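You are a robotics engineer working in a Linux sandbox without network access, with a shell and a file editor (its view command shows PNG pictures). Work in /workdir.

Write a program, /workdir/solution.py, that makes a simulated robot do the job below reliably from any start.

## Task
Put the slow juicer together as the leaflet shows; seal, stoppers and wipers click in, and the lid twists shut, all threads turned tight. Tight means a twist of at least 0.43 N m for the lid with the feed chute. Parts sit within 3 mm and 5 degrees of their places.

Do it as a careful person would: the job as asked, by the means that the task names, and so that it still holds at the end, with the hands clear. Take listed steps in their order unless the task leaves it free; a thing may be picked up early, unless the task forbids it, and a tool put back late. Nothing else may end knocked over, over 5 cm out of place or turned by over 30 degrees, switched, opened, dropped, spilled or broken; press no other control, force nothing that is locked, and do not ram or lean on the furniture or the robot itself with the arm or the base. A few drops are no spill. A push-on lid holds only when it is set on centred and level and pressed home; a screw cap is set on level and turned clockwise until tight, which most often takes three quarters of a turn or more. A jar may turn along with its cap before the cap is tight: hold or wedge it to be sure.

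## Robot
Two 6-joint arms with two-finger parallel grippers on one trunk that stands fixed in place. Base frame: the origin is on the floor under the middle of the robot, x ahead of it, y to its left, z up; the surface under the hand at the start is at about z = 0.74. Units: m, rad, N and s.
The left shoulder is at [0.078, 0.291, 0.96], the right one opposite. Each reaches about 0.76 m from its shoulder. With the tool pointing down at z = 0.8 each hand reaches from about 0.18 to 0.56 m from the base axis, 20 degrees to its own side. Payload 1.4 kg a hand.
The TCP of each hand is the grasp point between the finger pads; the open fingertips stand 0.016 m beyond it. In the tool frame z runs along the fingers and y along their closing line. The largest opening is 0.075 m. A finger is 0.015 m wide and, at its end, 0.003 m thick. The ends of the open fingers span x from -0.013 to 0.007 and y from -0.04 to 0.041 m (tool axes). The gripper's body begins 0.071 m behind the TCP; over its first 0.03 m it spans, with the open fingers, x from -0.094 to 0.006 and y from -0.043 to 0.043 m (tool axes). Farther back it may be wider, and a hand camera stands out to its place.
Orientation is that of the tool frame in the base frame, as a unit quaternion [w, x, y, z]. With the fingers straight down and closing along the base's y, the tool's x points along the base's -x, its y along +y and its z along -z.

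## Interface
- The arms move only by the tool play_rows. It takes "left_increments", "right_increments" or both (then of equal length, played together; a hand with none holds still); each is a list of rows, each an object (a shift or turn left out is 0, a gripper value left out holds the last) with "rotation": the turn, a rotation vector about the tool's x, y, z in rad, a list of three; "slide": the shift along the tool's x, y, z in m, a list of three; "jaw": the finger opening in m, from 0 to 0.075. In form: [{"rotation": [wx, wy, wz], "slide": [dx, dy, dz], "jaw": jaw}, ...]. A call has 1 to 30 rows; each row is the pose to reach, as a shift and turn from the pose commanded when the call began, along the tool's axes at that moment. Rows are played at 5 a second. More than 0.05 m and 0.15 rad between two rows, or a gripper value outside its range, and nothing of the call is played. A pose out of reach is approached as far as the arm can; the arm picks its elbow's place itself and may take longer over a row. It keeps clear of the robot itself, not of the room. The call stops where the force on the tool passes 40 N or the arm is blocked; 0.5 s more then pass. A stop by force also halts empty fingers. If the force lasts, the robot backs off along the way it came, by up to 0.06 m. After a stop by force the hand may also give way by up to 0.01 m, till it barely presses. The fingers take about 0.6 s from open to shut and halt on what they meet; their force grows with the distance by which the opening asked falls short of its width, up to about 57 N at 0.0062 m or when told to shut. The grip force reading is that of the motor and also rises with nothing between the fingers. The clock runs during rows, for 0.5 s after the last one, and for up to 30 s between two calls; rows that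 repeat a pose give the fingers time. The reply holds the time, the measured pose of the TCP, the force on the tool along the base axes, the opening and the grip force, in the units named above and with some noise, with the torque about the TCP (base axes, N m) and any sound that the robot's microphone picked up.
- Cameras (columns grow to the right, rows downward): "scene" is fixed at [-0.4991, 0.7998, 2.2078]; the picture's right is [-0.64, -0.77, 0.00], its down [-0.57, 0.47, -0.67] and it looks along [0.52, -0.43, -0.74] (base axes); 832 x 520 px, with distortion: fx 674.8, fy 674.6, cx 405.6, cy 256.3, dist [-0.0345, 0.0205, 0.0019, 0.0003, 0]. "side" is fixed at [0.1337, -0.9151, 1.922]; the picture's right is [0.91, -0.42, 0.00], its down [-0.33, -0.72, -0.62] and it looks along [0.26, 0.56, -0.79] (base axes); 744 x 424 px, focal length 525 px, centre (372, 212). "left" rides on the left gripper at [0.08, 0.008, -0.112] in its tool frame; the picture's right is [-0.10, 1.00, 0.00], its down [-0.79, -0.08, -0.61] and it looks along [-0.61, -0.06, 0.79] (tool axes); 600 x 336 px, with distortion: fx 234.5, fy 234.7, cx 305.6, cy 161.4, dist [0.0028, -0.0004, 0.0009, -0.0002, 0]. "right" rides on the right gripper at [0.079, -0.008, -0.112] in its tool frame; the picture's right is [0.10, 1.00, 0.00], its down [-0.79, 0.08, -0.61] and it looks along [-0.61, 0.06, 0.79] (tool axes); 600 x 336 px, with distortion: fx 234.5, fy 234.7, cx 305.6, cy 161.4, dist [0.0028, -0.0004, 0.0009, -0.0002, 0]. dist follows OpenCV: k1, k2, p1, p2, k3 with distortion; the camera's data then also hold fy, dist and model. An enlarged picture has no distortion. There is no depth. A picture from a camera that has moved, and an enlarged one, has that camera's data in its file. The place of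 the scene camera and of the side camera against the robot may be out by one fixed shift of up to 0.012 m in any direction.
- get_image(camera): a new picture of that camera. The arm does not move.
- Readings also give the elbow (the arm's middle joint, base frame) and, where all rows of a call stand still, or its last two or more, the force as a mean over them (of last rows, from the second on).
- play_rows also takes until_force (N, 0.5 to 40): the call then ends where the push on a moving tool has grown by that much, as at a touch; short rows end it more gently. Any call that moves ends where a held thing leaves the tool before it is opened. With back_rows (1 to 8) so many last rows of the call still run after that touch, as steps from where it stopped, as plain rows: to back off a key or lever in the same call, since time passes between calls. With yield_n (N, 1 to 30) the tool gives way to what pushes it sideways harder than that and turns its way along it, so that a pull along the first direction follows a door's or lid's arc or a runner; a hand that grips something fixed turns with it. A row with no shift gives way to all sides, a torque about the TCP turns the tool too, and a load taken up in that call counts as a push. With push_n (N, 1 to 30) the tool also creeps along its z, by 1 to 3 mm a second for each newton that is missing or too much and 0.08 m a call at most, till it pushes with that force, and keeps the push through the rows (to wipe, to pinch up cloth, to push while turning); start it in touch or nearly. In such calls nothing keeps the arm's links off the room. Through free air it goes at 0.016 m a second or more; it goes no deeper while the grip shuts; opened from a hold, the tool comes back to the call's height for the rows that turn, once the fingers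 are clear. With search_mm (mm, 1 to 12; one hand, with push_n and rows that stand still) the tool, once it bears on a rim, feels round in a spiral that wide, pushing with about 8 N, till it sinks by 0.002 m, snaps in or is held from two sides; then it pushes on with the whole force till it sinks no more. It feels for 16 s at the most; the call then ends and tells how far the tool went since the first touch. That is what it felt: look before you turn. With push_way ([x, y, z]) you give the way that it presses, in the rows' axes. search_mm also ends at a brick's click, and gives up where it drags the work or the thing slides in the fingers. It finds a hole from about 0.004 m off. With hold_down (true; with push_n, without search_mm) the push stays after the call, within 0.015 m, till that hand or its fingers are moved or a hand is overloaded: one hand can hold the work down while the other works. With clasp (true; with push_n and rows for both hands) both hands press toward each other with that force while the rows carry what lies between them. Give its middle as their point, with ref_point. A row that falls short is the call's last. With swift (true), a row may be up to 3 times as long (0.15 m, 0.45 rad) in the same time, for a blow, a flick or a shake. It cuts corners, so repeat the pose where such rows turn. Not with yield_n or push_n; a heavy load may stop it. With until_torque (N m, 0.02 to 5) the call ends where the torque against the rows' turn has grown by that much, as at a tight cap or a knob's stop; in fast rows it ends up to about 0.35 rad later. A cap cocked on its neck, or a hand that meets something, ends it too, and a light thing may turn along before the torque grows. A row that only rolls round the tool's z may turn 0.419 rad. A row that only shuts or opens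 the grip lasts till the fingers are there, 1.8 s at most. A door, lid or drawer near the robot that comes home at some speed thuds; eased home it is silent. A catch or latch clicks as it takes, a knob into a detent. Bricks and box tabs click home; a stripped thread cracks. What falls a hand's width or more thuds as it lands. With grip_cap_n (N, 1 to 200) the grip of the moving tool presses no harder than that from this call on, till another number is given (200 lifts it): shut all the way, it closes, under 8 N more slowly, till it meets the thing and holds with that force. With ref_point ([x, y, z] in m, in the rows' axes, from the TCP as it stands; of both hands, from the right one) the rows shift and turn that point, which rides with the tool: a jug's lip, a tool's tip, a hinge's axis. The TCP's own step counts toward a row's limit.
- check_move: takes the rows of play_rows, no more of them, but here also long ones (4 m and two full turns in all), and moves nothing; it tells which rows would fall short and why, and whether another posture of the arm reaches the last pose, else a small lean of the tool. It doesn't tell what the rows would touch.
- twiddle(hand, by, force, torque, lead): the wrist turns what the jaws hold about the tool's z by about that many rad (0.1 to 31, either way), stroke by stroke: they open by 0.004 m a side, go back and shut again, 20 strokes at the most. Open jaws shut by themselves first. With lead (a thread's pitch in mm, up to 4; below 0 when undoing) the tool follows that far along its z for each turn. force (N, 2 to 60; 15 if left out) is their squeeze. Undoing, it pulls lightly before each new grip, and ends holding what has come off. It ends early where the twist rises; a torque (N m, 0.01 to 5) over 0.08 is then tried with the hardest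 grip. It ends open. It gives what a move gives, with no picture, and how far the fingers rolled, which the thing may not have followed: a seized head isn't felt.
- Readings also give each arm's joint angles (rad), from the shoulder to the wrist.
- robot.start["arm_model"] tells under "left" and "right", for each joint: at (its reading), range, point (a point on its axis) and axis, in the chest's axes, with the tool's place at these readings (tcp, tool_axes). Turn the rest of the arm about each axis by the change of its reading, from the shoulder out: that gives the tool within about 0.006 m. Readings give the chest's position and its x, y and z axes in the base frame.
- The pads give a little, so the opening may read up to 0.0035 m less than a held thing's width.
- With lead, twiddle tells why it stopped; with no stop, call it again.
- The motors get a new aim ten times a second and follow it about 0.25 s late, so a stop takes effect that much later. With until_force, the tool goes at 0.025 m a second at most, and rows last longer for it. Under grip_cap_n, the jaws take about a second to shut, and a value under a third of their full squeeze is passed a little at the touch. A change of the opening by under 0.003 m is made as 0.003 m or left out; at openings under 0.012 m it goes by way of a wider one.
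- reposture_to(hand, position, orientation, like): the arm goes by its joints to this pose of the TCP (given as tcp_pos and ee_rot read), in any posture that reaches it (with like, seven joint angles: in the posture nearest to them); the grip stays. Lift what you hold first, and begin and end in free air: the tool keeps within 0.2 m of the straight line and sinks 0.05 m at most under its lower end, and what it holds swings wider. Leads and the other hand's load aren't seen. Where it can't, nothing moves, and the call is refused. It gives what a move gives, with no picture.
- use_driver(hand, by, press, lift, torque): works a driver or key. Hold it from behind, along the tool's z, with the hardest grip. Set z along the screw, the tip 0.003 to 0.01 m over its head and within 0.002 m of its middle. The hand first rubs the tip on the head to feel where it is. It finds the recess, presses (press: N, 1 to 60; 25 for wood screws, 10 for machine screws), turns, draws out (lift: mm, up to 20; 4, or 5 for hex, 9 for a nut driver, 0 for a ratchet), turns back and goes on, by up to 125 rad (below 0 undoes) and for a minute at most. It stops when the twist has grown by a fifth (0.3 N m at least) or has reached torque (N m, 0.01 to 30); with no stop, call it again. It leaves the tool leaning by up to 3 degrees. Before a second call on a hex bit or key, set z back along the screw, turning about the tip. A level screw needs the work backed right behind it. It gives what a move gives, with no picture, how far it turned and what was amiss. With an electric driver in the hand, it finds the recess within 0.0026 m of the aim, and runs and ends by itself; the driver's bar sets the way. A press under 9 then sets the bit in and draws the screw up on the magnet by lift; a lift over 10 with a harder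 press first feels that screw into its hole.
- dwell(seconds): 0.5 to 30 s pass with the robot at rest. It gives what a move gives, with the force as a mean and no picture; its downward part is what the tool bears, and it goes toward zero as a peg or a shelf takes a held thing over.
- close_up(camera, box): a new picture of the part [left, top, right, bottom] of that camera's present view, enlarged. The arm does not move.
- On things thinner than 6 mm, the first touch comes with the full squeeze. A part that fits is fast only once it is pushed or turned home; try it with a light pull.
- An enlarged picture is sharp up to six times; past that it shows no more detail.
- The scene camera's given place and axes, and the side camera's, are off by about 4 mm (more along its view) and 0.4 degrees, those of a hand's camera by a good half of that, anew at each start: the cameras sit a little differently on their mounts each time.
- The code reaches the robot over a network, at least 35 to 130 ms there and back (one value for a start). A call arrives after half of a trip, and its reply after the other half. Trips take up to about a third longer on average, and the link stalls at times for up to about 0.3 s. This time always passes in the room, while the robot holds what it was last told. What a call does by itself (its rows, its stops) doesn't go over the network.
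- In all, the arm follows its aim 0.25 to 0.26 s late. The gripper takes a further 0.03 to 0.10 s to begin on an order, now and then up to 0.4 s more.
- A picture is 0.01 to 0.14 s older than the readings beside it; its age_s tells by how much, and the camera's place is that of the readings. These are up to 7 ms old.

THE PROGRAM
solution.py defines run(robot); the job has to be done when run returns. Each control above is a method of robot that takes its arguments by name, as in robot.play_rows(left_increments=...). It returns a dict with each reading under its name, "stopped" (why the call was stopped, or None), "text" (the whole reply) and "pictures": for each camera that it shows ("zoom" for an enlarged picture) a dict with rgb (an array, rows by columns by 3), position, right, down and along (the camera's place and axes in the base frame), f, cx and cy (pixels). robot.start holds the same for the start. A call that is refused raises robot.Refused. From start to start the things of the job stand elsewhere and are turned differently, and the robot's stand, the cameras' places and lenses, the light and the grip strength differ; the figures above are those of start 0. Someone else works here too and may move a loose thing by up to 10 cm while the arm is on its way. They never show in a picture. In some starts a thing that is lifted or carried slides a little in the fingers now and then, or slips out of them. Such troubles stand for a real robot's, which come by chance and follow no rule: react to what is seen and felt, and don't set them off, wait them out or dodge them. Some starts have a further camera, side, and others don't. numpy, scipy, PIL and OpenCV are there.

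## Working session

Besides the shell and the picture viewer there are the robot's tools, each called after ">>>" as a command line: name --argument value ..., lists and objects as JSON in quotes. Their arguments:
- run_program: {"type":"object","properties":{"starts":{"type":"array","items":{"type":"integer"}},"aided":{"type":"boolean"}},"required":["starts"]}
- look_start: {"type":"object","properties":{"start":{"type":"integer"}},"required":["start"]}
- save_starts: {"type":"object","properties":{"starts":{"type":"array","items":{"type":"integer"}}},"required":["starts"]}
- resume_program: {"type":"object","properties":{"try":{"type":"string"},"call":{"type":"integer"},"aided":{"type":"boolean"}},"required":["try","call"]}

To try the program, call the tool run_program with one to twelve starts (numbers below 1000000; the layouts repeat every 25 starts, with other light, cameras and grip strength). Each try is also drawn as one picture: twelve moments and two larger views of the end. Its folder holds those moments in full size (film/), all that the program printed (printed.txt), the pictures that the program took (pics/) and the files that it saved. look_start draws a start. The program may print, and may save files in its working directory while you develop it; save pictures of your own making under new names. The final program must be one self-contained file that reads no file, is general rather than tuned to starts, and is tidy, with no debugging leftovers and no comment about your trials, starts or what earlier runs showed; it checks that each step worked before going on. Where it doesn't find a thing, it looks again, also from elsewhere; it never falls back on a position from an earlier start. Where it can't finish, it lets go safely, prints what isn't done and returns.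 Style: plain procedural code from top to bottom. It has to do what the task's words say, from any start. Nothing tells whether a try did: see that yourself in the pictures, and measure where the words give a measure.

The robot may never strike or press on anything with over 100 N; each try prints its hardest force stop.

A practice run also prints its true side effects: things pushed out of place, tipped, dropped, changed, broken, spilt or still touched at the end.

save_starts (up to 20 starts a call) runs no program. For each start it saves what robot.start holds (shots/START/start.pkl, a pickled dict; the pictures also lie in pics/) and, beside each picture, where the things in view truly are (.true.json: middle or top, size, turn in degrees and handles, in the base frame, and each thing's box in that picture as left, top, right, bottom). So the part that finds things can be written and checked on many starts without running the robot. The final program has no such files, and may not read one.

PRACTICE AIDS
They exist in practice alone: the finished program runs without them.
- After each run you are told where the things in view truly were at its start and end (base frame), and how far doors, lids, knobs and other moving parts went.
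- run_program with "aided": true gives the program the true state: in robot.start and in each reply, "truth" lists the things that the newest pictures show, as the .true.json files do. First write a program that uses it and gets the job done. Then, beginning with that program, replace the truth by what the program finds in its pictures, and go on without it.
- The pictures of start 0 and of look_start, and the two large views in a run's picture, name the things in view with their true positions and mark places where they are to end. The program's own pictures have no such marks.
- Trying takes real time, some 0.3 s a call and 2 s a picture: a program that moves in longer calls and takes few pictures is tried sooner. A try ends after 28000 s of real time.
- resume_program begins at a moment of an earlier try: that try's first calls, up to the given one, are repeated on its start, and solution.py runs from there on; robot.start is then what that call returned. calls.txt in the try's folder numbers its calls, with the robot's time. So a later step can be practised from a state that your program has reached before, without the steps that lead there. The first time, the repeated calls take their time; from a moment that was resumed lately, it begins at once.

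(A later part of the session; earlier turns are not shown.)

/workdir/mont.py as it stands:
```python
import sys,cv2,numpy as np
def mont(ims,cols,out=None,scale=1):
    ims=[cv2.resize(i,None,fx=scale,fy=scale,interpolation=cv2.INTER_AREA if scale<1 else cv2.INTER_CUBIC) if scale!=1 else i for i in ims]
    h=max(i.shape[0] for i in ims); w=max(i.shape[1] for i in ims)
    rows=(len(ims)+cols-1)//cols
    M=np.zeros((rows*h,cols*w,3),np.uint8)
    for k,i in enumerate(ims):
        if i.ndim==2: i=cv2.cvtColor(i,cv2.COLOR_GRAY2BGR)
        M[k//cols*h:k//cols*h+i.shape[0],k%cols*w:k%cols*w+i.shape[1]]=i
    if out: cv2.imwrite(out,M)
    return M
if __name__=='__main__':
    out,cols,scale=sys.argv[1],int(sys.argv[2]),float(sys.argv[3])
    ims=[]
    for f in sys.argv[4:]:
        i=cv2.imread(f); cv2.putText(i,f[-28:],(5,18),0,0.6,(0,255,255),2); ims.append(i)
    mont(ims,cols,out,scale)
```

>>> run_program --starts '[145,126,129,134,135]'

```text
start 145: the program ran to its end; ended at 1535 s after 1658 calls; force stops 0; side effects: none; picture: runs/051_start145/film.png
truly, at the start (base frame, m): juicer motor base middle [0.505, 0.065, 0.827], turned -155.0 degrees; juice beaker middle [0.486, -0.135, 0.795], turned -82.0 degrees; foam sieve middle [0.431, -0.28, 0.762], turned -92.0 degrees; pulp cup middle [0.536, -0.268, 0.8], turned -92.0 degrees; cleaning brush middle [0.367, -0.19, 0.765], turned -2.0 degrees; juicing drum middle [0.641, 0.419, 0.786], turned -90.0 degrees; wiper frame middle [0.463, 0.554, 0.77], turned 113.0 degrees; steel strainer middle [0.48, 0.345, 0.777], turned -90.0 degrees; auger middle [0.36, -0.383, 0.773], turned 117.0 degrees; feed funnel middle [0.669, -0.352, 0.766], turned -92.0 degrees; food pusher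 middle [0.528, -0.411, 0.797], turned 159.0 degrees; shaft seal middle [0.334, 0.523, 0.76], turned 89.0 degrees; juice stopper middle [0.431, 0.244, 0.753], turned 145.0 degrees; pulp stopper middle [0.378, 0.243, 0.753], turned -117.0 degrees; silicone wiper middle [0.357, 0.36, 0.775], turned -90.0 degrees; silicone wiper middle [0.357, 0.305, 0.775], turned -90.0 degrees
truly, at the end (base frame, m): juicer motor base middle [0.379, 0.093, 0.83], turned -88.0 degrees; juice beaker middle [0.369, 0.221, 0.803], turned -64.0 degrees; foam sieve middle [0.369, 0.22, 0.845], turned -25.0 degrees; pulp cup middle [0.38, -0.035, 0.803], turned -41.0 degrees; cleaning brush middle [0.327, 0.008, 0.814], turned 85.0 degrees; juicing drum middle [0.382, 0.092, 0.921], turned -89.0 degrees; wiper frame middle [0.376, 0.093, 0.92], turned 92.0 degrees; steel strainer middle [0.376, 0.092, 0.927], turned -124.0 degrees; auger middle [0.376, 0.091, 0.933], turned 172.0 degrees; feed funnel middle [0.376, 0.09, 1.03], turned -46.0 degrees; food pusher middle [0.376, 0.092, 1.014], turned -131.0 degrees; shaft seal middle [0.376, 0.093, 0.895], turned -6.0 degrees; juice stopper middle [0.374, 0.189, 0.932], turned -51.0 degrees; pulp stopper middle [0.378, -0.003, 0.928], turned -166.0 degrees; silicone wiper middle [0.374, 0.146, 0.931], turned -89.0 degrees; silicone wiper middle [0.377, 0.039, 0.929], turned -88.0 degrees
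Setback: the left hand was stopped on its way.
The juicer is put together.

start 126: the program ran to its end; ended at 1452 s after 1568 calls; force stops 0; side effects: none; picture: runs/051_start126/film.png
truly, at the start (base frame, m): juicer motor base middle [0.465, 0.019, 0.827], turned -22.0 degrees; juice beaker middle [0.392, -0.248, 0.795], turned -120.0 degrees; foam sieve middle [0.323, -0.373, 0.762], turned -89.0 degrees; pulp cup middle [0.428, -0.357, 0.8], turned -89.0 degrees; cleaning brush middle [0.255, -0.287, 0.765], turned 1.0 degrees; juicing drum middle [0.582, 0.387, 0.786], turned 74.0 degrees; wiper frame middle [0.38, 0.455, 0.77], turned -90.0 degrees; steel strainer middle [0.364, 0.305, 0.777], turned 100.0 degrees; auger middle [0.633, -0.508, 0.771], turned 25.0 degrees; feed funnel middle [0.647, -0.381, 0.763], turned 7.0 degrees; food pusher middle [0.313, -0.498, 0.797], turned 19.0 degrees; shaft seal middle [0.269, 0.509, 0.76], turned 106.0 degrees; juice stopper middle [0.416, 0.205, 0.753], turned -170.0 degrees; pulp stopper middle [0.252, 0.201, 0.754], turned 68.0 degrees; silicone wiper middle [0.257, 0.31, 0.775], turned -90.0 degrees; silicone wiper middle [0.257, 0.255, 0.775], turned -90.0 degrees
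truly, at the end (base frame, m): juicer motor base middle [0.319, -0.013, 0.827], turned -92.0 degrees; juice beaker middle [0.319, 0.114, 0.797], turned 47.0 degrees; foam sieve middle [0.319, 0.112, 0.839], turned 69.0 degrees; pulp cup middle [0.313, -0.142, 0.802], turned 176.0 degrees; cleaning brush middle [0.263, -0.092, 0.813], turned 94.0 degrees; juicing drum middle [0.321, -0.013, 0.918], turned -93.0 degrees; wiper frame middle [0.315, -0.011, 0.917], turned -94.0 degrees; steel strainer middle [0.315, -0.011, 0.924], turned 87.0 degrees; auger middle [0.316, -0.013, 0.93], turned 94.0 degrees; feed funnel middle [0.314, -0.012, 1.027], turned 59.0 degrees; food pusher middle [0.314, -0.012, 1.011], turned 127.0 degrees; shaft seal middle [0.315, -0.012, 0.893], turned -17.0 degrees; juice stopper middle [0.319, 0.084, 0.927], turned 91.0 degrees; pulp stopper middle [0.31, -0.108, 0.927], turned -88.0 degrees; silicone wiper middle [0.318, 0.042, 0.927], turned 86.0 degrees; silicone wiper middle [0.311, -0.065, 0.927], turned -94.0 degrees
Setback: the beaker is not where it was.
The juicer is put together.

start 129: the program ran to its end; ended at 1598 s after 1711 calls; force stops 0; side effects: none; picture: runs/051_start129/film.png
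truly, at the start (base frame, m): juicer motor base middle [0.382, -0.102, 0.827], turned 4.0 degrees; juice beaker middle [0.348, -0.34, 0.795], turned 123.0 degrees; foam sieve middle [0.333, -0.471, 0.762], turned -84.0 degrees; pulp cup middle [0.439, -0.455, 0.8], turned 102.0 degrees; cleaning brush middle [0.258, -0.39, 0.765], turned 6.0 degrees; juicing drum middle [0.542, 0.295, 0.786], turned -89.0 degrees; wiper frame middle [0.379, 0.377, 0.77], turned -89.0 degrees; steel strainer middle [0.383, 0.217, 0.777], turned -89.0 degrees; auger middle [0.467, -0.566, 0.773], turned 179.0 degrees; feed funnel middle [0.596, -0.492, 0.766], turned -75.0 degrees; food pusher middle [0.367, -0.563, 0.797], turned -84.0 degrees; shaft seal middle [0.264, 0.405, 0.76], turned -89.0 degrees; juice stopper middle [0.338, 0.113, 0.751], turned 167.0 degrees; pulp stopper middle [0.299, 0.276, 0.761], turned 39.0 degrees; silicone wiper middle [0.259, 0.229, 0.775], turned -89.0 degrees; silicone wiper middle [0.261, 0.174, 0.775], turned -89.0 degrees
truly, at the end (base frame, m): juicer motor base middle [0.325, -0.101, 0.827], turned -91.0 degrees; juice beaker middle [0.322, 0.027, 0.797], turned -137.0 degrees; foam sieve middle [0.322, 0.027, 0.839], turned 25.0 degrees; pulp cup middle [0.32, -0.231, 0.802], turned 26.0 degrees; cleaning brush middle [0.27, -0.18, 0.813], turned 88.0 degrees; juicing drum middle [0.328, -0.101, 0.918], turned -92.0 degrees; wiper frame middle [0.322, -0.1, 0.917], turned -92.0 degrees; steel strainer middle [0.321, -0.1, 0.924], turned -111.0 degrees; auger middle [0.321, -0.101, 0.93], turned -116.0 degrees; feed funnel middle [0.322, -0.101, 1.027], turned -5.0 degrees; food pusher middle [0.322, -0.1, 1.011], turned -6.0 degrees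; shaft seal middle [0.322, -0.1, 0.893], turned -73.0 degrees; juice stopper middle [0.326, -0.004, 0.927], turned 146.0 degrees; pulp stopper middle [0.318, -0.196, 0.927], turned -3.0 degrees; silicone wiper middle [0.32, -0.153, 0.927], turned -91.0 degrees; silicone wiper middle [0.323, -0.047, 0.927], turned -93.0 degrees
Setback: the seal is not where it was.
Setback: the base is not where it was.
The juicer is put together.

start 134: the program ran to its end; ended at 729 s after 791 calls; force stops 0; side effects: none; picture: runs/051_start134/film.png
truly, at the start (base frame, m): juicer motor base middle [0.539, -0.053, 0.827], turned 28.0 degrees; juice beaker middle [0.466, -0.292, 0.795], turned -86.0 degrees; foam sieve middle [0.376, -0.425, 0.762], turned -86.0 degrees; pulp cup middle [0.48, -0.402, 0.8], turned -86.0 degrees; cleaning brush middle [0.303, -0.343, 0.765], turned 4.0 degrees; juicing drum middle [0.598, 0.283, 0.786], turned -92.0 degrees; wiper frame middle [0.428, 0.442, 0.77], turned -2.0 degrees; steel strainer middle [0.394, 0.169, 0.777], turned -1.0 degrees; auger middle [0.433, -0.569, 0.771], turned 113.0 degrees; feed funnel middle [0.73, -0.477, 0.758], turned -1.0 degrees; food pusher middle [0.332, -0.51, 0.797], turned 16.0 degrees; shaft seal middle [0.286, 0.409, 0.76], turned -75.0 degrees; juice stopper middle [0.461, 0.271, 0.761], turned 98.0 degrees; pulp stopper middle [0.478, 0.22, 0.761], turned 69.0 degrees; silicone wiper middle [0.312, 0.231, 0.775], turned -92.0 degrees; silicone wiper middle [0.311, 0.176, 0.775], turned -92.0 degrees
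truly, at the end (base frame, m): juicer motor base middle [0.347, -0.068, 0.83], turned -60.0 degrees; juice beaker middle [0.466, -0.292, 0.795], turned -86.0 degrees; foam sieve middle [0.376, -0.425, 0.762], turned -86.0 degrees; pulp cup middle [0.48, -0.402, 0.8], turned -86.0 degrees; cleaning brush middle [0.303, -0.343, 0.765], turned 4.0 degrees; juicing drum middle [0.598, 0.283, 0.786], turned -92.0 degrees; wiper frame middle [0.428, 0.442, 0.77], turned -2.0 degrees; steel strainer middle [0.394, 0.169, 0.777], turned -1.0 degrees; auger middle [0.433, -0.569, 0.771], turned 113.0 degrees; feed funnel middle [0.73, -0.477, 0.758], turned -1.0 degrees; food pusher middle [0.332, -0.51, 0.797], turned 16.0 degrees; shaft seal middle [0.286, 0.409, 0.76], turned -75.0 degrees; juice stopper middle [0.461, 0.271, 0.761], turned 98.0 degrees; pulp stopper middle [0.478, 0.22, 0.761], turned 69.0 degrees; silicone wiper middle [0.312, 0.231, 0.775], turned -92.0 degrees; silicone wiper middle [0.311, 0.176, 0.775], turned -92.0 degrees
Setback: the two hands find no hold on the base.
Setback: the two hands find no hold on the base.
Setback: the two hands find no hold on the base.
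Setback: the two hands find no hold on the base.
Setback: the two hands find no hold on the base.
Setback: the two hands find no hold on the base.
Setback: the two hands find no hold on the base.
Not done: base, brush, cup, beaker, sieve, drum, seal, juice stopper, pulp stopper, frame, wiper 1, wiper 2, strainer, auger, lid, funnel, pusher

start 135: the program ran to its end; ended at 1900 s after 2106 calls; force stops 0; side effects: none; picture: runs/051_start135/film.png
truly, at the start (base frame, m): juicer motor base middle [0.479, 0.081, 0.827], turned 8.0 degrees; juice beaker middle [0.408, -0.255, 0.795], turned -168.0 degrees; foam sieve middle [0.323, -0.352, 0.762], turned 167.0 degrees; pulp cup middle [0.492, -0.411, 0.8], turned -32.0 degrees; cleaning brush middle [0.27, -0.275, 0.765], turned -8.0 degrees; juicing drum middle [0.556, 0.366, 0.786], turned -94.0 degrees; wiper frame middle [0.414, 0.52, 0.77], turned 1.0 degrees; steel strainer middle [0.405, 0.274, 0.777], turned 102.0 degrees; auger middle [0.24, -0.461, 0.773], turned 16.0 degrees; feed funnel middle [0.71, -0.437, 0.758], turned -29.0 degrees; food pusher middle [0.386, -0.507, 0.797], turned -53.0 degrees; shaft seal middle [0.274, 0.533, 0.76], turned 19.0 degrees; juice stopper middle [0.266, 0.387, 0.761], turned -43.0 degrees; pulp stopper middle [0.313, 0.287, 0.761], turned 124.0 degrees; silicone wiper middle [0.268, 0.329, 0.775], turned -94.0 degrees; silicone wiper middle [0.264, 0.274, 0.775], turned -94.0 degrees
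truly, at the end (base frame, m): juicer motor base middle [0.326, 0.025, 0.827], turned -89.0 degrees; juice beaker middle [0.322, 0.152, 0.797], turned -119.0 degrees; foam sieve middle [0.322, 0.151, 0.839], turned 63.0 degrees; pulp cup middle [0.323, -0.103, 0.802], turned 47.0 degrees; cleaning brush middle [0.271, -0.055, 0.813], turned 90.0 degrees; juicing drum middle [0.329, 0.025, 0.918], turned -91.0 degrees; wiper frame middle [0.322, 0.026, 0.917], turned -90.0 degrees; steel strainer middle [0.322, 0.027, 0.924], turned 73.0 degrees; auger middle [0.323, 0.025, 0.93], turned 157.0 degrees; feed funnel middle [0.323, 0.025, 1.027], turned -18.0 degrees; food pusher middle [0.323, 0.025, 1.011], turned 38.0 degrees; shaft seal middle [0.323, 0.026, 0.893], turned -107.0 degrees; juice stopper middle [0.324, 0.122, 0.927], turned -170.0 degrees; pulp stopper middle [0.322, -0.07, 0.927], turned 155.0 degrees; silicone wiper middle [0.321, -0.027, 0.927], turned 90.0 degrees; silicone wiper middle [0.322, 0.08, 0.927], turned 90.0 degrees
Setback: the fingers did not get hold of the funnel.
Setback: the fingers did not get hold of the funnel.
Setback: the fingers did not get hold of the funnel.
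Setback: the fingers did not get hold of the funnel.
Setback: the fingers did not get hold of the funnel.
The juicer is put together.
```

```bash
cd /workdir && cat src/65_base.py; ls runs/051_start134 runs/051_start134/pics | head -20; tail -30 runs/051_start134/calls.txt | cut -c1-150
```

```text
# ---------------------------------------------------------------- step 1: the base

BASE_LIFT = 0.034
PLATE = np.vstack([thin_out(skin(PARTS['base']['solids'][0], 0.012) * [1, 1, 0], 0.012) + height * Z
                   for height in (0.01, BASE_LIFT + 0.005)])


def base_course(skip=()):
    """Poses of the base from where it stands to the front of the gap between the mats, and what they cost.

    They keep clear of all parts but those to skip.
    """
    left, right = (apply(where(hand + ' mat'), [-0.15, -0.155 * SIDE[hand], 0]) for hand in HANDS)
    ideal = np.array([max(left[0], 0.32), (left[1] + right[1]) / 2 + 0.006, -np.pi / 2])
    step = np.array([0.01, 0.01, 10 * DEG])
    cells = np.moveaxis(np.mgrid[-2:36, -16:17, -27:28], 0, -1) * step
    edge = [(0.155, y) for y in np.arange(-0.4, 0.4, 0.01)]
    for part, m in obstacles(['base', *MATS, *skip]):
        points = apply(m, part['skin'])[:, :2]
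        edge += list(thin_out(points[ConvexHull(points).vertices], 0.008))
    gaps = np.zeros(cells.shape[:3])
    for k in range(cells.shape[2]):
        local = (np.array(edge) - (ideal + cells[:, :, k])[..., None, :2]) @ turn((ideal + cells[0, 0, k])[2] * Z)[:2, :2]
        gaps[:, :, k] = norm(np.maximum(np.abs(local) - PARTS['base']['box'][1][:2], 0)).min(-1)
    m = where('base')
    start = np.r_[m[:2, 3] - ideal[:2], wrap(heading(m[:3, 0]) - ideal[2])]
    toll = 1 + (0.02 / np.maximum(gaps, MM)) ** 2 + (np.maximum(cells[..., 0] + ideal[0] - 0.42, 0) / 0.07) ** 2
    on_mat = np.maximum(np.abs(cells[..., 1]) - (left[1] - right[1] - 0.354) / 2, 0)
    cost = np.abs(cells) @ [20, 10, 8] - 3 * cells[..., 2] + 30 * on_mat + 100 * np.maximum(0.025 - gaps, 0) + 100 * (gaps < 5 * MM)
    moves = np.array([move for move in itertools.product((-1, 0, 1), repeat=3) if any(move)])
    choice = np.full(cost.shape, -1)
    for _ in range(60):
        padded = np.pad(cost, 1, constant_values=np.inf)
        for k, (a, b, c) in enumerate(moves + 1):
            offer = padded[a:, b:, c:][tuple(map(slice, cost.shape))] + toll * norm(moves[k] * [0.01, 0.01, 0.02])
            choice[offer < cost] = k
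            cost = np.minimum(cost, offer)
    cell = np.array(np.unravel_index(np.argmin(norm((cells - start) / step)), cost.shape))
    course, total = [start, start], cost[tuple(cell)]
    while choice[tuple(cell)] >= 0:
        cell = cell + moves[choice[tuple(cell)]]
        course.append(cells[tuple(cell)])
    course = np.array(course + [cells[tuple(cell)]] * 2) + ideal
    return np.array([standing([x, y, TABLE], yaw) for x, y, yaw in (course[:-1] + course[1:]) / 2]), total


def rim_holds(hand, tools, course):
    """Of some grips on the base's rim, those that a hand can take.

    With them come their costs up to each pose of the course, and the arm's readings and aims there.
    """
    poses = course @ tools[:, None]
    awkward = effort(hand, np.concatenate([along(poses, Z, [0, 0.045]), along(poses, way_out(poses), [0.055])], -3), 0.06)
    awkward[slack(angles_for(hand, np.array([outside(tool, course[0][:3, 3]) for tool in poses[:, 0]]))) < 0.05] = np.inf
    tilt = GRIPS['base']['tilt']
    costs = np.maximum.accumulate(awkward, 1) + (1.5 * tilt ** 2 + 3 * tilt ** 4 + 3 * tried_before('base', hand, poses[:, 0]))[:, None]
    for k in np.flatnonzero(costs[:, 0] < np.inf):
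        room = clearance(along(poses[k, 0], way_out(poses[k, 0]), [0, 0.005, 0.014, 0.025]), 0.015, obstacles()) / MM
        costs[k] += np.maximum(4.5 - room[1:].min(), 0) ** 2 if room.min() > 0.5 else np.inf
    chosen = costs[:, 0] < np.inf
    low, q = (angles_for(hand, pose(None, height * Z) @ poses[chosen]) for height in (0, BASE_LIFT))
    aims = aim_for(hand, q, -16)
    possible = np.logical_and.accumulate((slack(aims) > 0.03) & (trunk_room(hand, np.array([low, aims])).min(0) > 3 * MM), 1)
    return tools[chosen], np.where(possible, costs[chosen], np.inf), q, aims


def base_grips(course):
    """Grips on about opposite points of the rim that follow the course farthest, and how many of its poses that is."""
    index = np.arange(len(course))
    progress = 0.8 * index + 3 * np.minimum(index, 3) + 4 * (index >= len(course) - 2)
    left, right = ([rim_holds(hand, tools, course) for tools in GRIPS['base']['tool'].swapaxes(0, 1)] for hand in HANDS)
    offers = []
    for k, askew in itertools.product(range(len(left)), range(-2, 3)):
        tools, costs, readings, aims = zip(left[k], right[k - len(right) // 2 + askew])
        total = costs[0][:, None] + costs[1] + 3 * askew ** 2 - progress
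        i, j, last = np.nonzero(np.minimum.accumulate(total[..., ::-1], 2)[..., ::-1] < min(map(first, offers), default=np.inf))
        gaps = np.zeros(total.shape)
        gaps[i, j, last] = np.minimum(apart(readings[0][i, last], readings[1][j, last]),
                                      apart(aims[0][i, last], aims[1][j, last]) + 0.012)
        gaps = np.minimum.accumulate(gaps, 2)
        total += np.where(gaps > 0.016, 60 * np.maximum(0.04 - gaps, 0), np.inf)
        if (total < np.inf).any():
            i, j, last = np.unravel_index(np.argmin(total), total.shape)
            offers.append((total.min(), dict(left=tools[0][i], right=tools[1][j]), last + 1))
    if not offers:
        raise Setback('the two hands find no hold on the base')
    print('grips', np.array([angle_between(-Z, m[:3, 2]) for m in min(offers, key=first)[1].values()]) // DEG)  #DBG
    return min(offers, key=first)[1:]


def carry_base(course):
    """Lift the base a little with both hands, lead it along the course, and set it down."""
    grips = {hand: inverse(where('base')) @ where(hand) for hand in HANDS}

    def lead(poses, height, **options):
        ways = {hand: list(angles_for(hand, pose(None, height * Z) @ np.array(poses) @ grips[hand])) for hand in HANDS}
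        if not follow(ways, **options):
            raise Setback('the hands were stopped with the base')

    def heights(m):
        return np.array([(where(hand) - m @ grips[hand])[2, 3] for hand in HANDS])

    def bear(m):
        for _ in range(6):
            lead([m], BASE_LIFT, calm=True)
            short = BASE_LIFT - heights(m)
            print('bear',short/MM,LOAD)  #DBG
            if np.abs(short).max() < 4 * MM:
                return
            for hand, lack in zip(HANDS, short):
                LOAD[hand] = min(LOAD[hand] + 250 * lack, 22)

    def reached():
        m = between(*(where(hand) @ inverse(grips[hand]) for hand in HANDS), 0.5)
        return standing([*m[:2, 3], 0], heading(m[:3, 0]) - heading(start[:3, 0])) @ pose(start[:3, :3], start[2, 3] * Z)

    def put_down(end):
        LOAD.update({hand: 0.0 for hand in HANDS if OPENING[hand] < EMPTY})
        lead([shifted(end, height * Z) for height in np.linspace(min(heights(end).min(), BASE_LIFT), -0.008, 16)], 0, tremble=0.7)
        for share in (0.5, 0):
            for hand in HANDS:
                LOAD[hand] *= share
            lead([end], 0)
        put('base', reached())
        loosen('base', (3, 3, 2), (1, 1, 2))

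    start = where('base')
    course = [shifted(m, (start[2, 3] - TABLE) * Z) for m in course]
    fine = [between(a, b, share) for a, b in zip([start] + course, course) for share in (0.5, 1)]
    LOAD.update(dict.fromkeys(HANDS, 12.5))
    try:
        lead([shifted(start, height * Z) for height in np.linspace(0, BASE_LIFT, 8)], 0, tremble=0.7)
        bear(start)
        for k in range(0, len(fine), 12):
            if min(OPENING.values()) < EMPTY:
                raise Setback('the base has slipped from a hand')
            lead(fine[k:k + 12], BASE_LIFT, tremble=0.7)
            print('carry',heights(fine[k:k + 12][-1])/MM,[off_target(h,shifted(fine[k:k + 12][-1],BASE_LIFT*Z)@grips[h])/MM for h in HANDS],OPENING)  #DBG
    except Setback:
        put_down(min([start] + fine, key=lambda m: norm((m - reached())[:2] @ np.diag([0.1, 0.1, 0, 1])).sum()))
        raise
    put_down(reached())


def place_base():
    """Bring the base, in one or more strokes, to where both hands can work on it."""
    set_jaws(dict.fromkeys(HANDS, 0.015))
    for _ in range(12):
        loose = movable(FOUND_AT)
        (course, cost), (open_course, least) = base_course(), base_course(loose)
        print('course', round(cost, 1), round(least, 1), course[-1][:2, 3], heading(course[-1][:3, 0]) // DEG)  #DBG
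        if cost > least + 3 and make_room(loose, apply(open_course[-1], PLATE), 0.02):
            continue
        if len(course) < 6 and -8 * DEG < turn_of(course[0] @ inverse(course[-1]))[2] < 16 * DEG:
            return go_home(*HANDS)
        if make_room(loose, thin_out(carried(course, PLATE).reshape(-1, 3), 6 * MM), 0.012):
            continue
        grips, count = base_grips(course)
        print('stroke',count,len(course),course[count-1][:2,3],heading(course[count-1][:3,0])/DEG)  #DBG
        TRIED.extend(('base', hand, where('base') @ grip) for hand, grip in grips.items())
        reach_for('base', grips, 0.015)
        set_jaws(dict.fromkeys(HANDS, 0.0), grip_cap_n=200)
        print('base width',OPENING)  #DBG
        if not all(EMPTY < OPENING[hand] < 8 * MM for hand in HANDS):
            raise Setback('the fingers did not get hold of the base')
        carry_base(course[:count])
        set_jaws(dict.fromkeys(HANDS, 0.015))
        withdraw(HANDS)
        if missing(look(['base'], fixed_cameras() + eyes('left') + eyes('right'), jolt=((10, 10, 1), (1, 1, 6)))):
            raise Setback('the base is not where it was put')
    raise Setback('the base does not get to its place')
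runs/051_start134:
calls.txt
film
film.png
pics
printed.txt
solution.py

runs/051_start134/pics:
000_left.json
000_left.png
000_right.json
000_right.png
000_scene.json
000_scene.png
000_side.json
000_side.png
003_zoom.json
003_zoom.png
004_zoom.json
762 697.8 s close_up
763 698.0 s check_move
764 700.6 s play_rows
765 701.7 s dwell
766 701.8 s close_up
767 701.9 s close_up
768 702.0 s close_up
769 702.1 s check_move
770 704.3 s play_rows
771 705.5 s dwell
772 705.8 s close_up
773 705.9 s close_up
774 706.0 s close_up
775 706.1 s check_move
776 709.1 s play_rows
777 710.3 s dwell
778 710.4 s close_up
779 710.5 s close_up
780 710.6 s close_up
781 710.8 s check_move
782 712.8 s play_rows
783 713.9 s dwell
784 714.0 s close_up
785 714.1 s close_up
786 714.2 s close_up
787 714.3 s check_move
788 715.8 s play_rows
789 722.2 s play_rows
790 727.5 s play_rows
791 729.0 s play_rows
```

View /workdir/runs/051_start134/film.png

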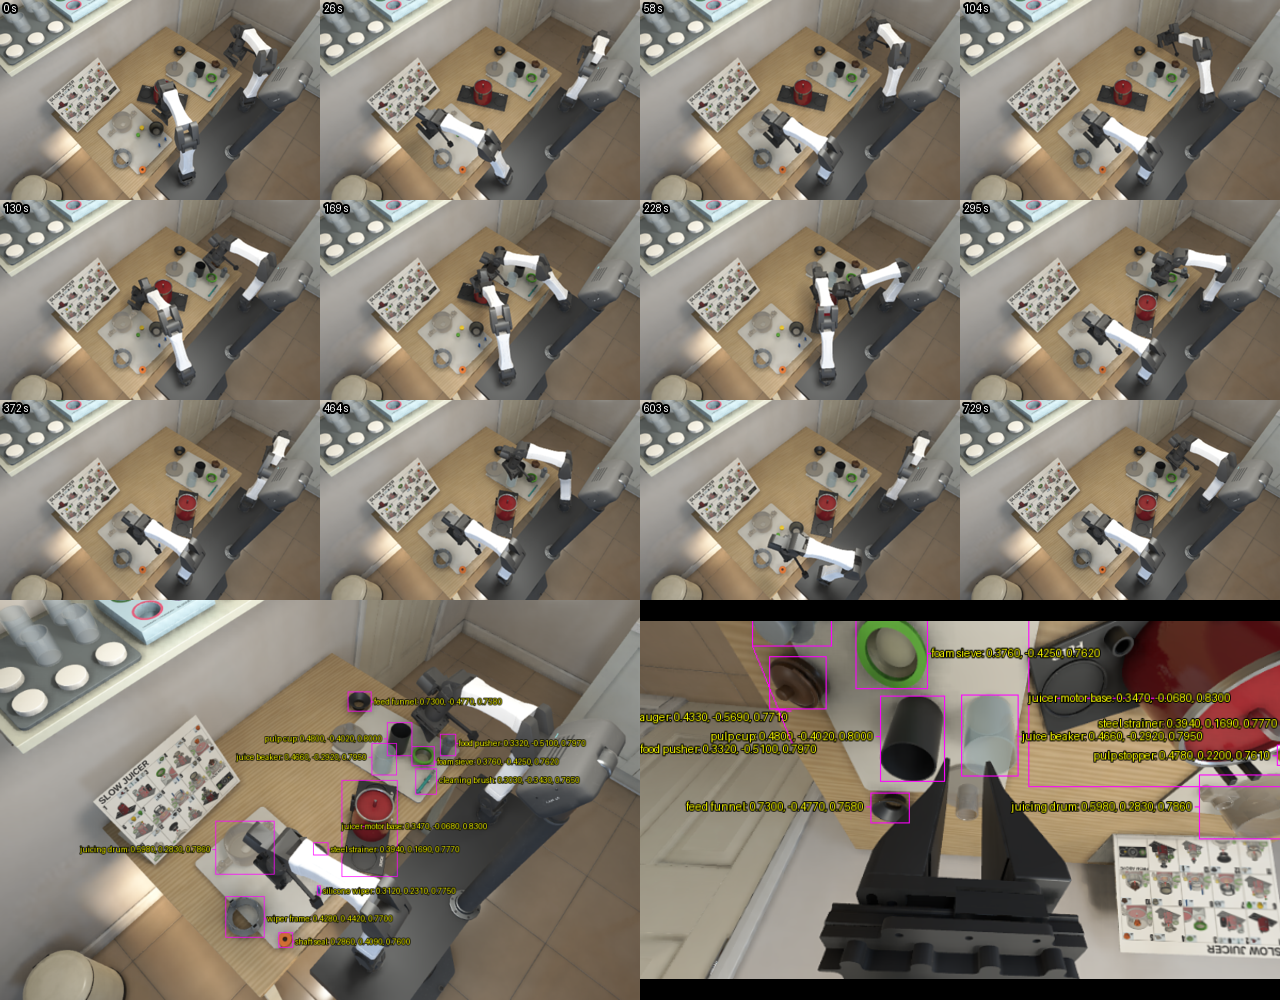

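```bash
cd /workdir && for d in runs/051_*; do echo $d $(stat -c %y $d/film.png | cut -c12-19); done; cat dev/mock.py | head -120; cat dev/m8.py; cat dev/off.py
```

```text
runs/051_start126 00:00:00
runs/051_start129 00:00:00
runs/051_start134 00:00:00
runs/051_start135 00:00:00
runs/051_start145 00:00:00
"""python3 dev/mock.py starts...: runs solution.py (dev build) against a perfect kinematic robot, no pictures."""
import sys,os,pickle,time
os.environ['OMP_NUM_THREADS']=os.environ['OPENBLAS_NUM_THREADS']='1'
import numpy as np
for st in sys.argv[1:]:
    d=f'/tmp/mock/000_start{st}'; os.makedirs(d,exist_ok=True); os.chdir(d)
    if os.path.exists('log.txt'): os.remove('log.txt')
    G={'MOCK':True}; seed=int(st); st=str(seed%25); G['SEED']=seed; exec(compile(open(os.environ.get('SOL','/tmp/mock_solution.py')).read(),'solution.py','exec'),G)
    class Rob:
        class Refused(Exception): pass
        def __init__(s):
            s.start=pickle.load(open(f'/workdir/shots/{st}/start.pkl','rb')); s.m={h:G['read_pose'](s.start,h) for h in G['HANDS']}; s.jaw=dict.fromkeys(s.m,0.075); s.t=0; s.calls=0
        def reply(s):
            r={'stopped':None,'t':s.t,'text':''}; s.calls+=1
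            for h,m in s.m.items():
                q=G['joints'](h,m)
                if h in G['LOAD']:
                    for _ in range(3): q=G['joints'](h,m)-(G['aim_for'](h,q)-q-G['TRIM'][h])
                m=G['links'](h,getattr(s,'true',{}).get(h,q))[-1]
                r.update({h+'_tcp_pos':m[:3,3].tolist(),h+'_ee_rot':np.roll(G['Rotation'].from_matrix(m[:3,:3]).as_quat(),1).tolist(),h+'_opening':max(s.jaw[h],G.get('WIDTH',{}).get(h,0)-0.001),h+'_joint angles':[0]*7,h+'_ft_force':[0,0,0],h+'_moment':[0,0,0],h+'_gripper_force':0})
            return r
        def play_rows(s,**k):
            for h in s.m:
                rows=k.get(h+'_increments')
                if not rows: continue
                assert len(rows)<=30; prev=np.eye(4)
                for row in rows:
                    m=G['pose'](G['turn'](row['rotation']),row['slide']); dp=np.linalg.norm(m[:3,3]-prev[:3,3]); da=np.linalg.norm(G['turn_of'](G['inverse'](prev)@m)); prev=m
                    assert dp<=0.05 and da<=0.15,(dp,da)
                    if G['slack'](G['joints'](h,s.m[h]@m))<0: G['print']('  !! LIMIT',h,np.degrees(G['joints'](h,s.m[h]@m)))
                    s.jaw[h]=row.get('jaw',s.jaw[h])
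                s.m[h]=s.m[h]@m; n=len(rows)
            if s.meets({h:G['joints'](h,s.m[h])[None] for h in s.m}): G['print']('  !! LIMIT meet',s.why)
            s.t+=0.2*n+0.6; return s.reply()
        def reposture_to(s,hand,position,orientation,like):
            s.m[hand]=G['pose'](G['Rotation'].from_quat(np.roll(orientation,-1)).as_matrix(),position); s.t+=1; return s.reply()
        def check_move(s,**k):
            s.calls+=1; q={h:np.array([G['joints'](h,s.m[h]@G['pose'](G['turn'](r['rotation']),r['slide'])) for r in k[h+'_increments']]) if h+'_increments' in k else G['joints'](h,s.m[h])[None] for h in s.m}
            return {'text':'would meet'*s.meets(q)}
        def meets(s,q):
            P=dict(G['PARENT'])
            for h in s.m:
                n=G['held_by'](h)
                if n: G['PARENT'].pop(n)
            g=G['apart'](q['left'],q['right']).min(); t=min((G['distance'](G['TRUNK'],c.reshape(-1,3)).reshape(c.shape[:2])-r).min() for c,r in (G['balls'](h,q[h]) for h in q)); G['PARENT'].update(P)
            s.why=(g,t); return int(g<0.002 or t<0.005)
        def dwell(s,seconds): s.t+=seconds; return s.reply()
    def enlarge(camera,box):
        p=G['PLAIN'][camera]; k=p['size'][0]/(box[2]-box[0]); return dict(camera=camera,f=p['f']*k,centre=(p['centre']-box[:2])*k,size=p['size'],robot=G['robot_in_view'](camera))
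    def measure(views,*a,**k):
        out=dict.fromkeys(n for _,n in views); txt=[]
        for sh,n in views:
            c=len(G['edge_points'](sh,n)[0]) if sh else 0
            if c>=12: out[n]=0.7
            txt.append(f"{sh['camera'][:2] if sh else '--'}:{n}:{c}")
        G['DOUBT'][:]*=0.2
        if len(txt)<14: G['print']('  look',' '.join(txt))
        return out
    G['WIDTH']={}; _pick=G['pick']; _lg=G['let_go']; _pk=G['lower']
    def pick(hand,name,grip,width): G['WIDTH'][hand]=width; return _pick(hand,name,grip,width)
    def let_go(hand,*a):
        n=G['held_by'](hand); _lg(hand,*a); G['WIDTH'][hand]=0
        if np.linalg.norm(G['on_seat'](n)[:2,3])<0.015: m=G['on_seat'](n); G['put'](n,G['seat_of'](n)@G['standing'](None,G['heading'](m[:3,0])))
    def peck(hand,name,yaw,aside,hs,f): _pk(hand,name,yaw,aside,hs,f); G['follow']({hand:[G['WANT'][hand]]}); return hs[-1]-0.002
    _play=G['follow']
    def follow(ways,*a,**k):
        r=_play(ways,*a,**k)
        if 'down' in k: G['LINE']['robot'].true={h:w[-1] for h,w in ways.items()}; G['call']('dwell',seconds=0); G['LINE']['robot'].true={}
        return r
    G.update(follow=follow,pick=pick,let_go=let_go,lower=peck)
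    G.update(enlarge=enlarge,measure=measure,checkpoint=lambda tag:G['print']('CHECKPOINT',tag))
    r=Rob(); t=time.time(); G['run'](r); print(seed,'sim',round(r.t),'calls',r.calls,'cpu',round(time.time()-t),'limit',open('log.txt').read().count('LIMIT'))
def survey():
    if not MERIT: truth_init(); scramble(); MERIT.update(dict.fromkeys(PARTS,0.7))
def scramble():
    rng=np.random.default_rng(SEED)
    if SEED>=25:
        for h in HANDS:
            OFFSETS[h][:]=rng.normal(size=11).clip(-2.1,2.1)*np.r_[[0.5*DEG]*3,[3*DEG]*3,[3.5*MM]*3,0.7*DEG,0.7*DEG]; track(h,ANGLES[h])
        def free(n): p=apply(where(n),PARTS[n]['skin']); return all(gaps_to(a,m,p,0*p[:,0]).min()>0.008 for a,m in obstacles([n,*MATS]))
        for n in ['base']+list(rng.choice([x for x in SEATS if x!='brush'],2)):
            m=where(n)
            for _ in range(30):
                put(n,shifted(turned(m,rng.normal()*(0.2 if n=='base' else 0.3)*Z,middle(n)),rng.uniform(-1,1,3)*[1,1,0]*(0.02 if n=='base' else 0.06)))
                if free(n) and (middle(n)[0]<0.61 if n=='base' else middle(n)[0]>min(0.26,m[0,3])): break
                put(n,m)
            if n!='base': put(n,resting(n,where(n)[:3,:3],middle(n)))
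    print('offsets',[OFFSETS[h][:6]/DEG for h in HANDS],where('base')[:2,3],heading(where('base')[:3,0])/DEG)
    for h in HANDS: travel(h,resting_pose(h,0.35),False)
    go_home(*HANDS)
def check_table(*a): pass
def allow_jolt(*a): pass
def snaps(): return 2
_place_base=place_base
def place_base():
    WIDTH.update(left=0.004,right=0.004); _place_base(); WIDTH.clear()
@guard
def run(robot):
    begin(robot)
    for names in STEPS:
        if not carry_out(names): give_up([names]); builtins.print('GAVE UP',names); return
        if names[0]==os.environ.get('UNTIL'): return
def stroke(*a): return True
def review_grip(*a): pass
_si=Setback.__init__
def _init(s,*a): _si(s,*a); N['sb']=N.get('sb',0)+1; dump('fail',f"fail{N['sb']}.pkl"); builtins.print(SEED,*a)
Setback.__init__=_init
ATTEMPTS=3
_bg=base_grips
def base_grips(c):
    WIDTH.update(left=0.004,right=0.004); return _bg(c)
_mr=make_room
def make_room(*a):
    r=_mr(*a)
    if r: builtins.print(SEED,'made room')
    return r
"""exec this: loads src + a checkpoint offline. load(ckfile)"""
import glob,pickle,os,sys,time; sys.path.insert(0,"/workdir")
os.environ['OMP_NUM_THREADS']=os.environ['OPENBLAS_NUM_THREADS']='1'
for f in sorted(glob.glob('/workdir/src/*.py')): exec(open(f).read())
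np.set_printoptions(precision=2, suppress=True, linewidth=200)
def load(f):
    d=pickle.load(open(f,'rb'))
    for k in ['PLACE','PARENT','OFFSETS','ANGLES','OPENING','AIM','WANT','TRIM','LOAD','ADRIFT','PLAIN','MOUNT']:
        if k in d: globals()[k].clear(); globals()[k].update(d[k])
    for h in HANDS: LOAD.setdefault(h,0.)
    for (a,b),v in d['DOUBT'].items():
        if a in SLOT and b in SLOT: DOUBT[np.ix_(SLOT[a],SLOT[b])]=v
    return d
from mont import mont
_s=open('/workdir/dev/env.py').read(); exec(_s[_s.index('NAMES='):])
def view(f):
    """restore the state of a saved look; gives its shots"""
    d=pickle.load(open(f,'rb'))
    for k,v in d['state'].items(): globals()[k].clear(); globals()[k].update(v)
    out=[]
    for s in d['shots']:
        sh=make_shot(dict(rgb=cv2.imdecode(s['jpg'],1)[...,::-1].copy(),f=s['f'],cx=s['centre'][0],cy=s['centre'][1]),s['camera']); sh['names']=s['names']; out.append(sh)
    return out,d['support']
```

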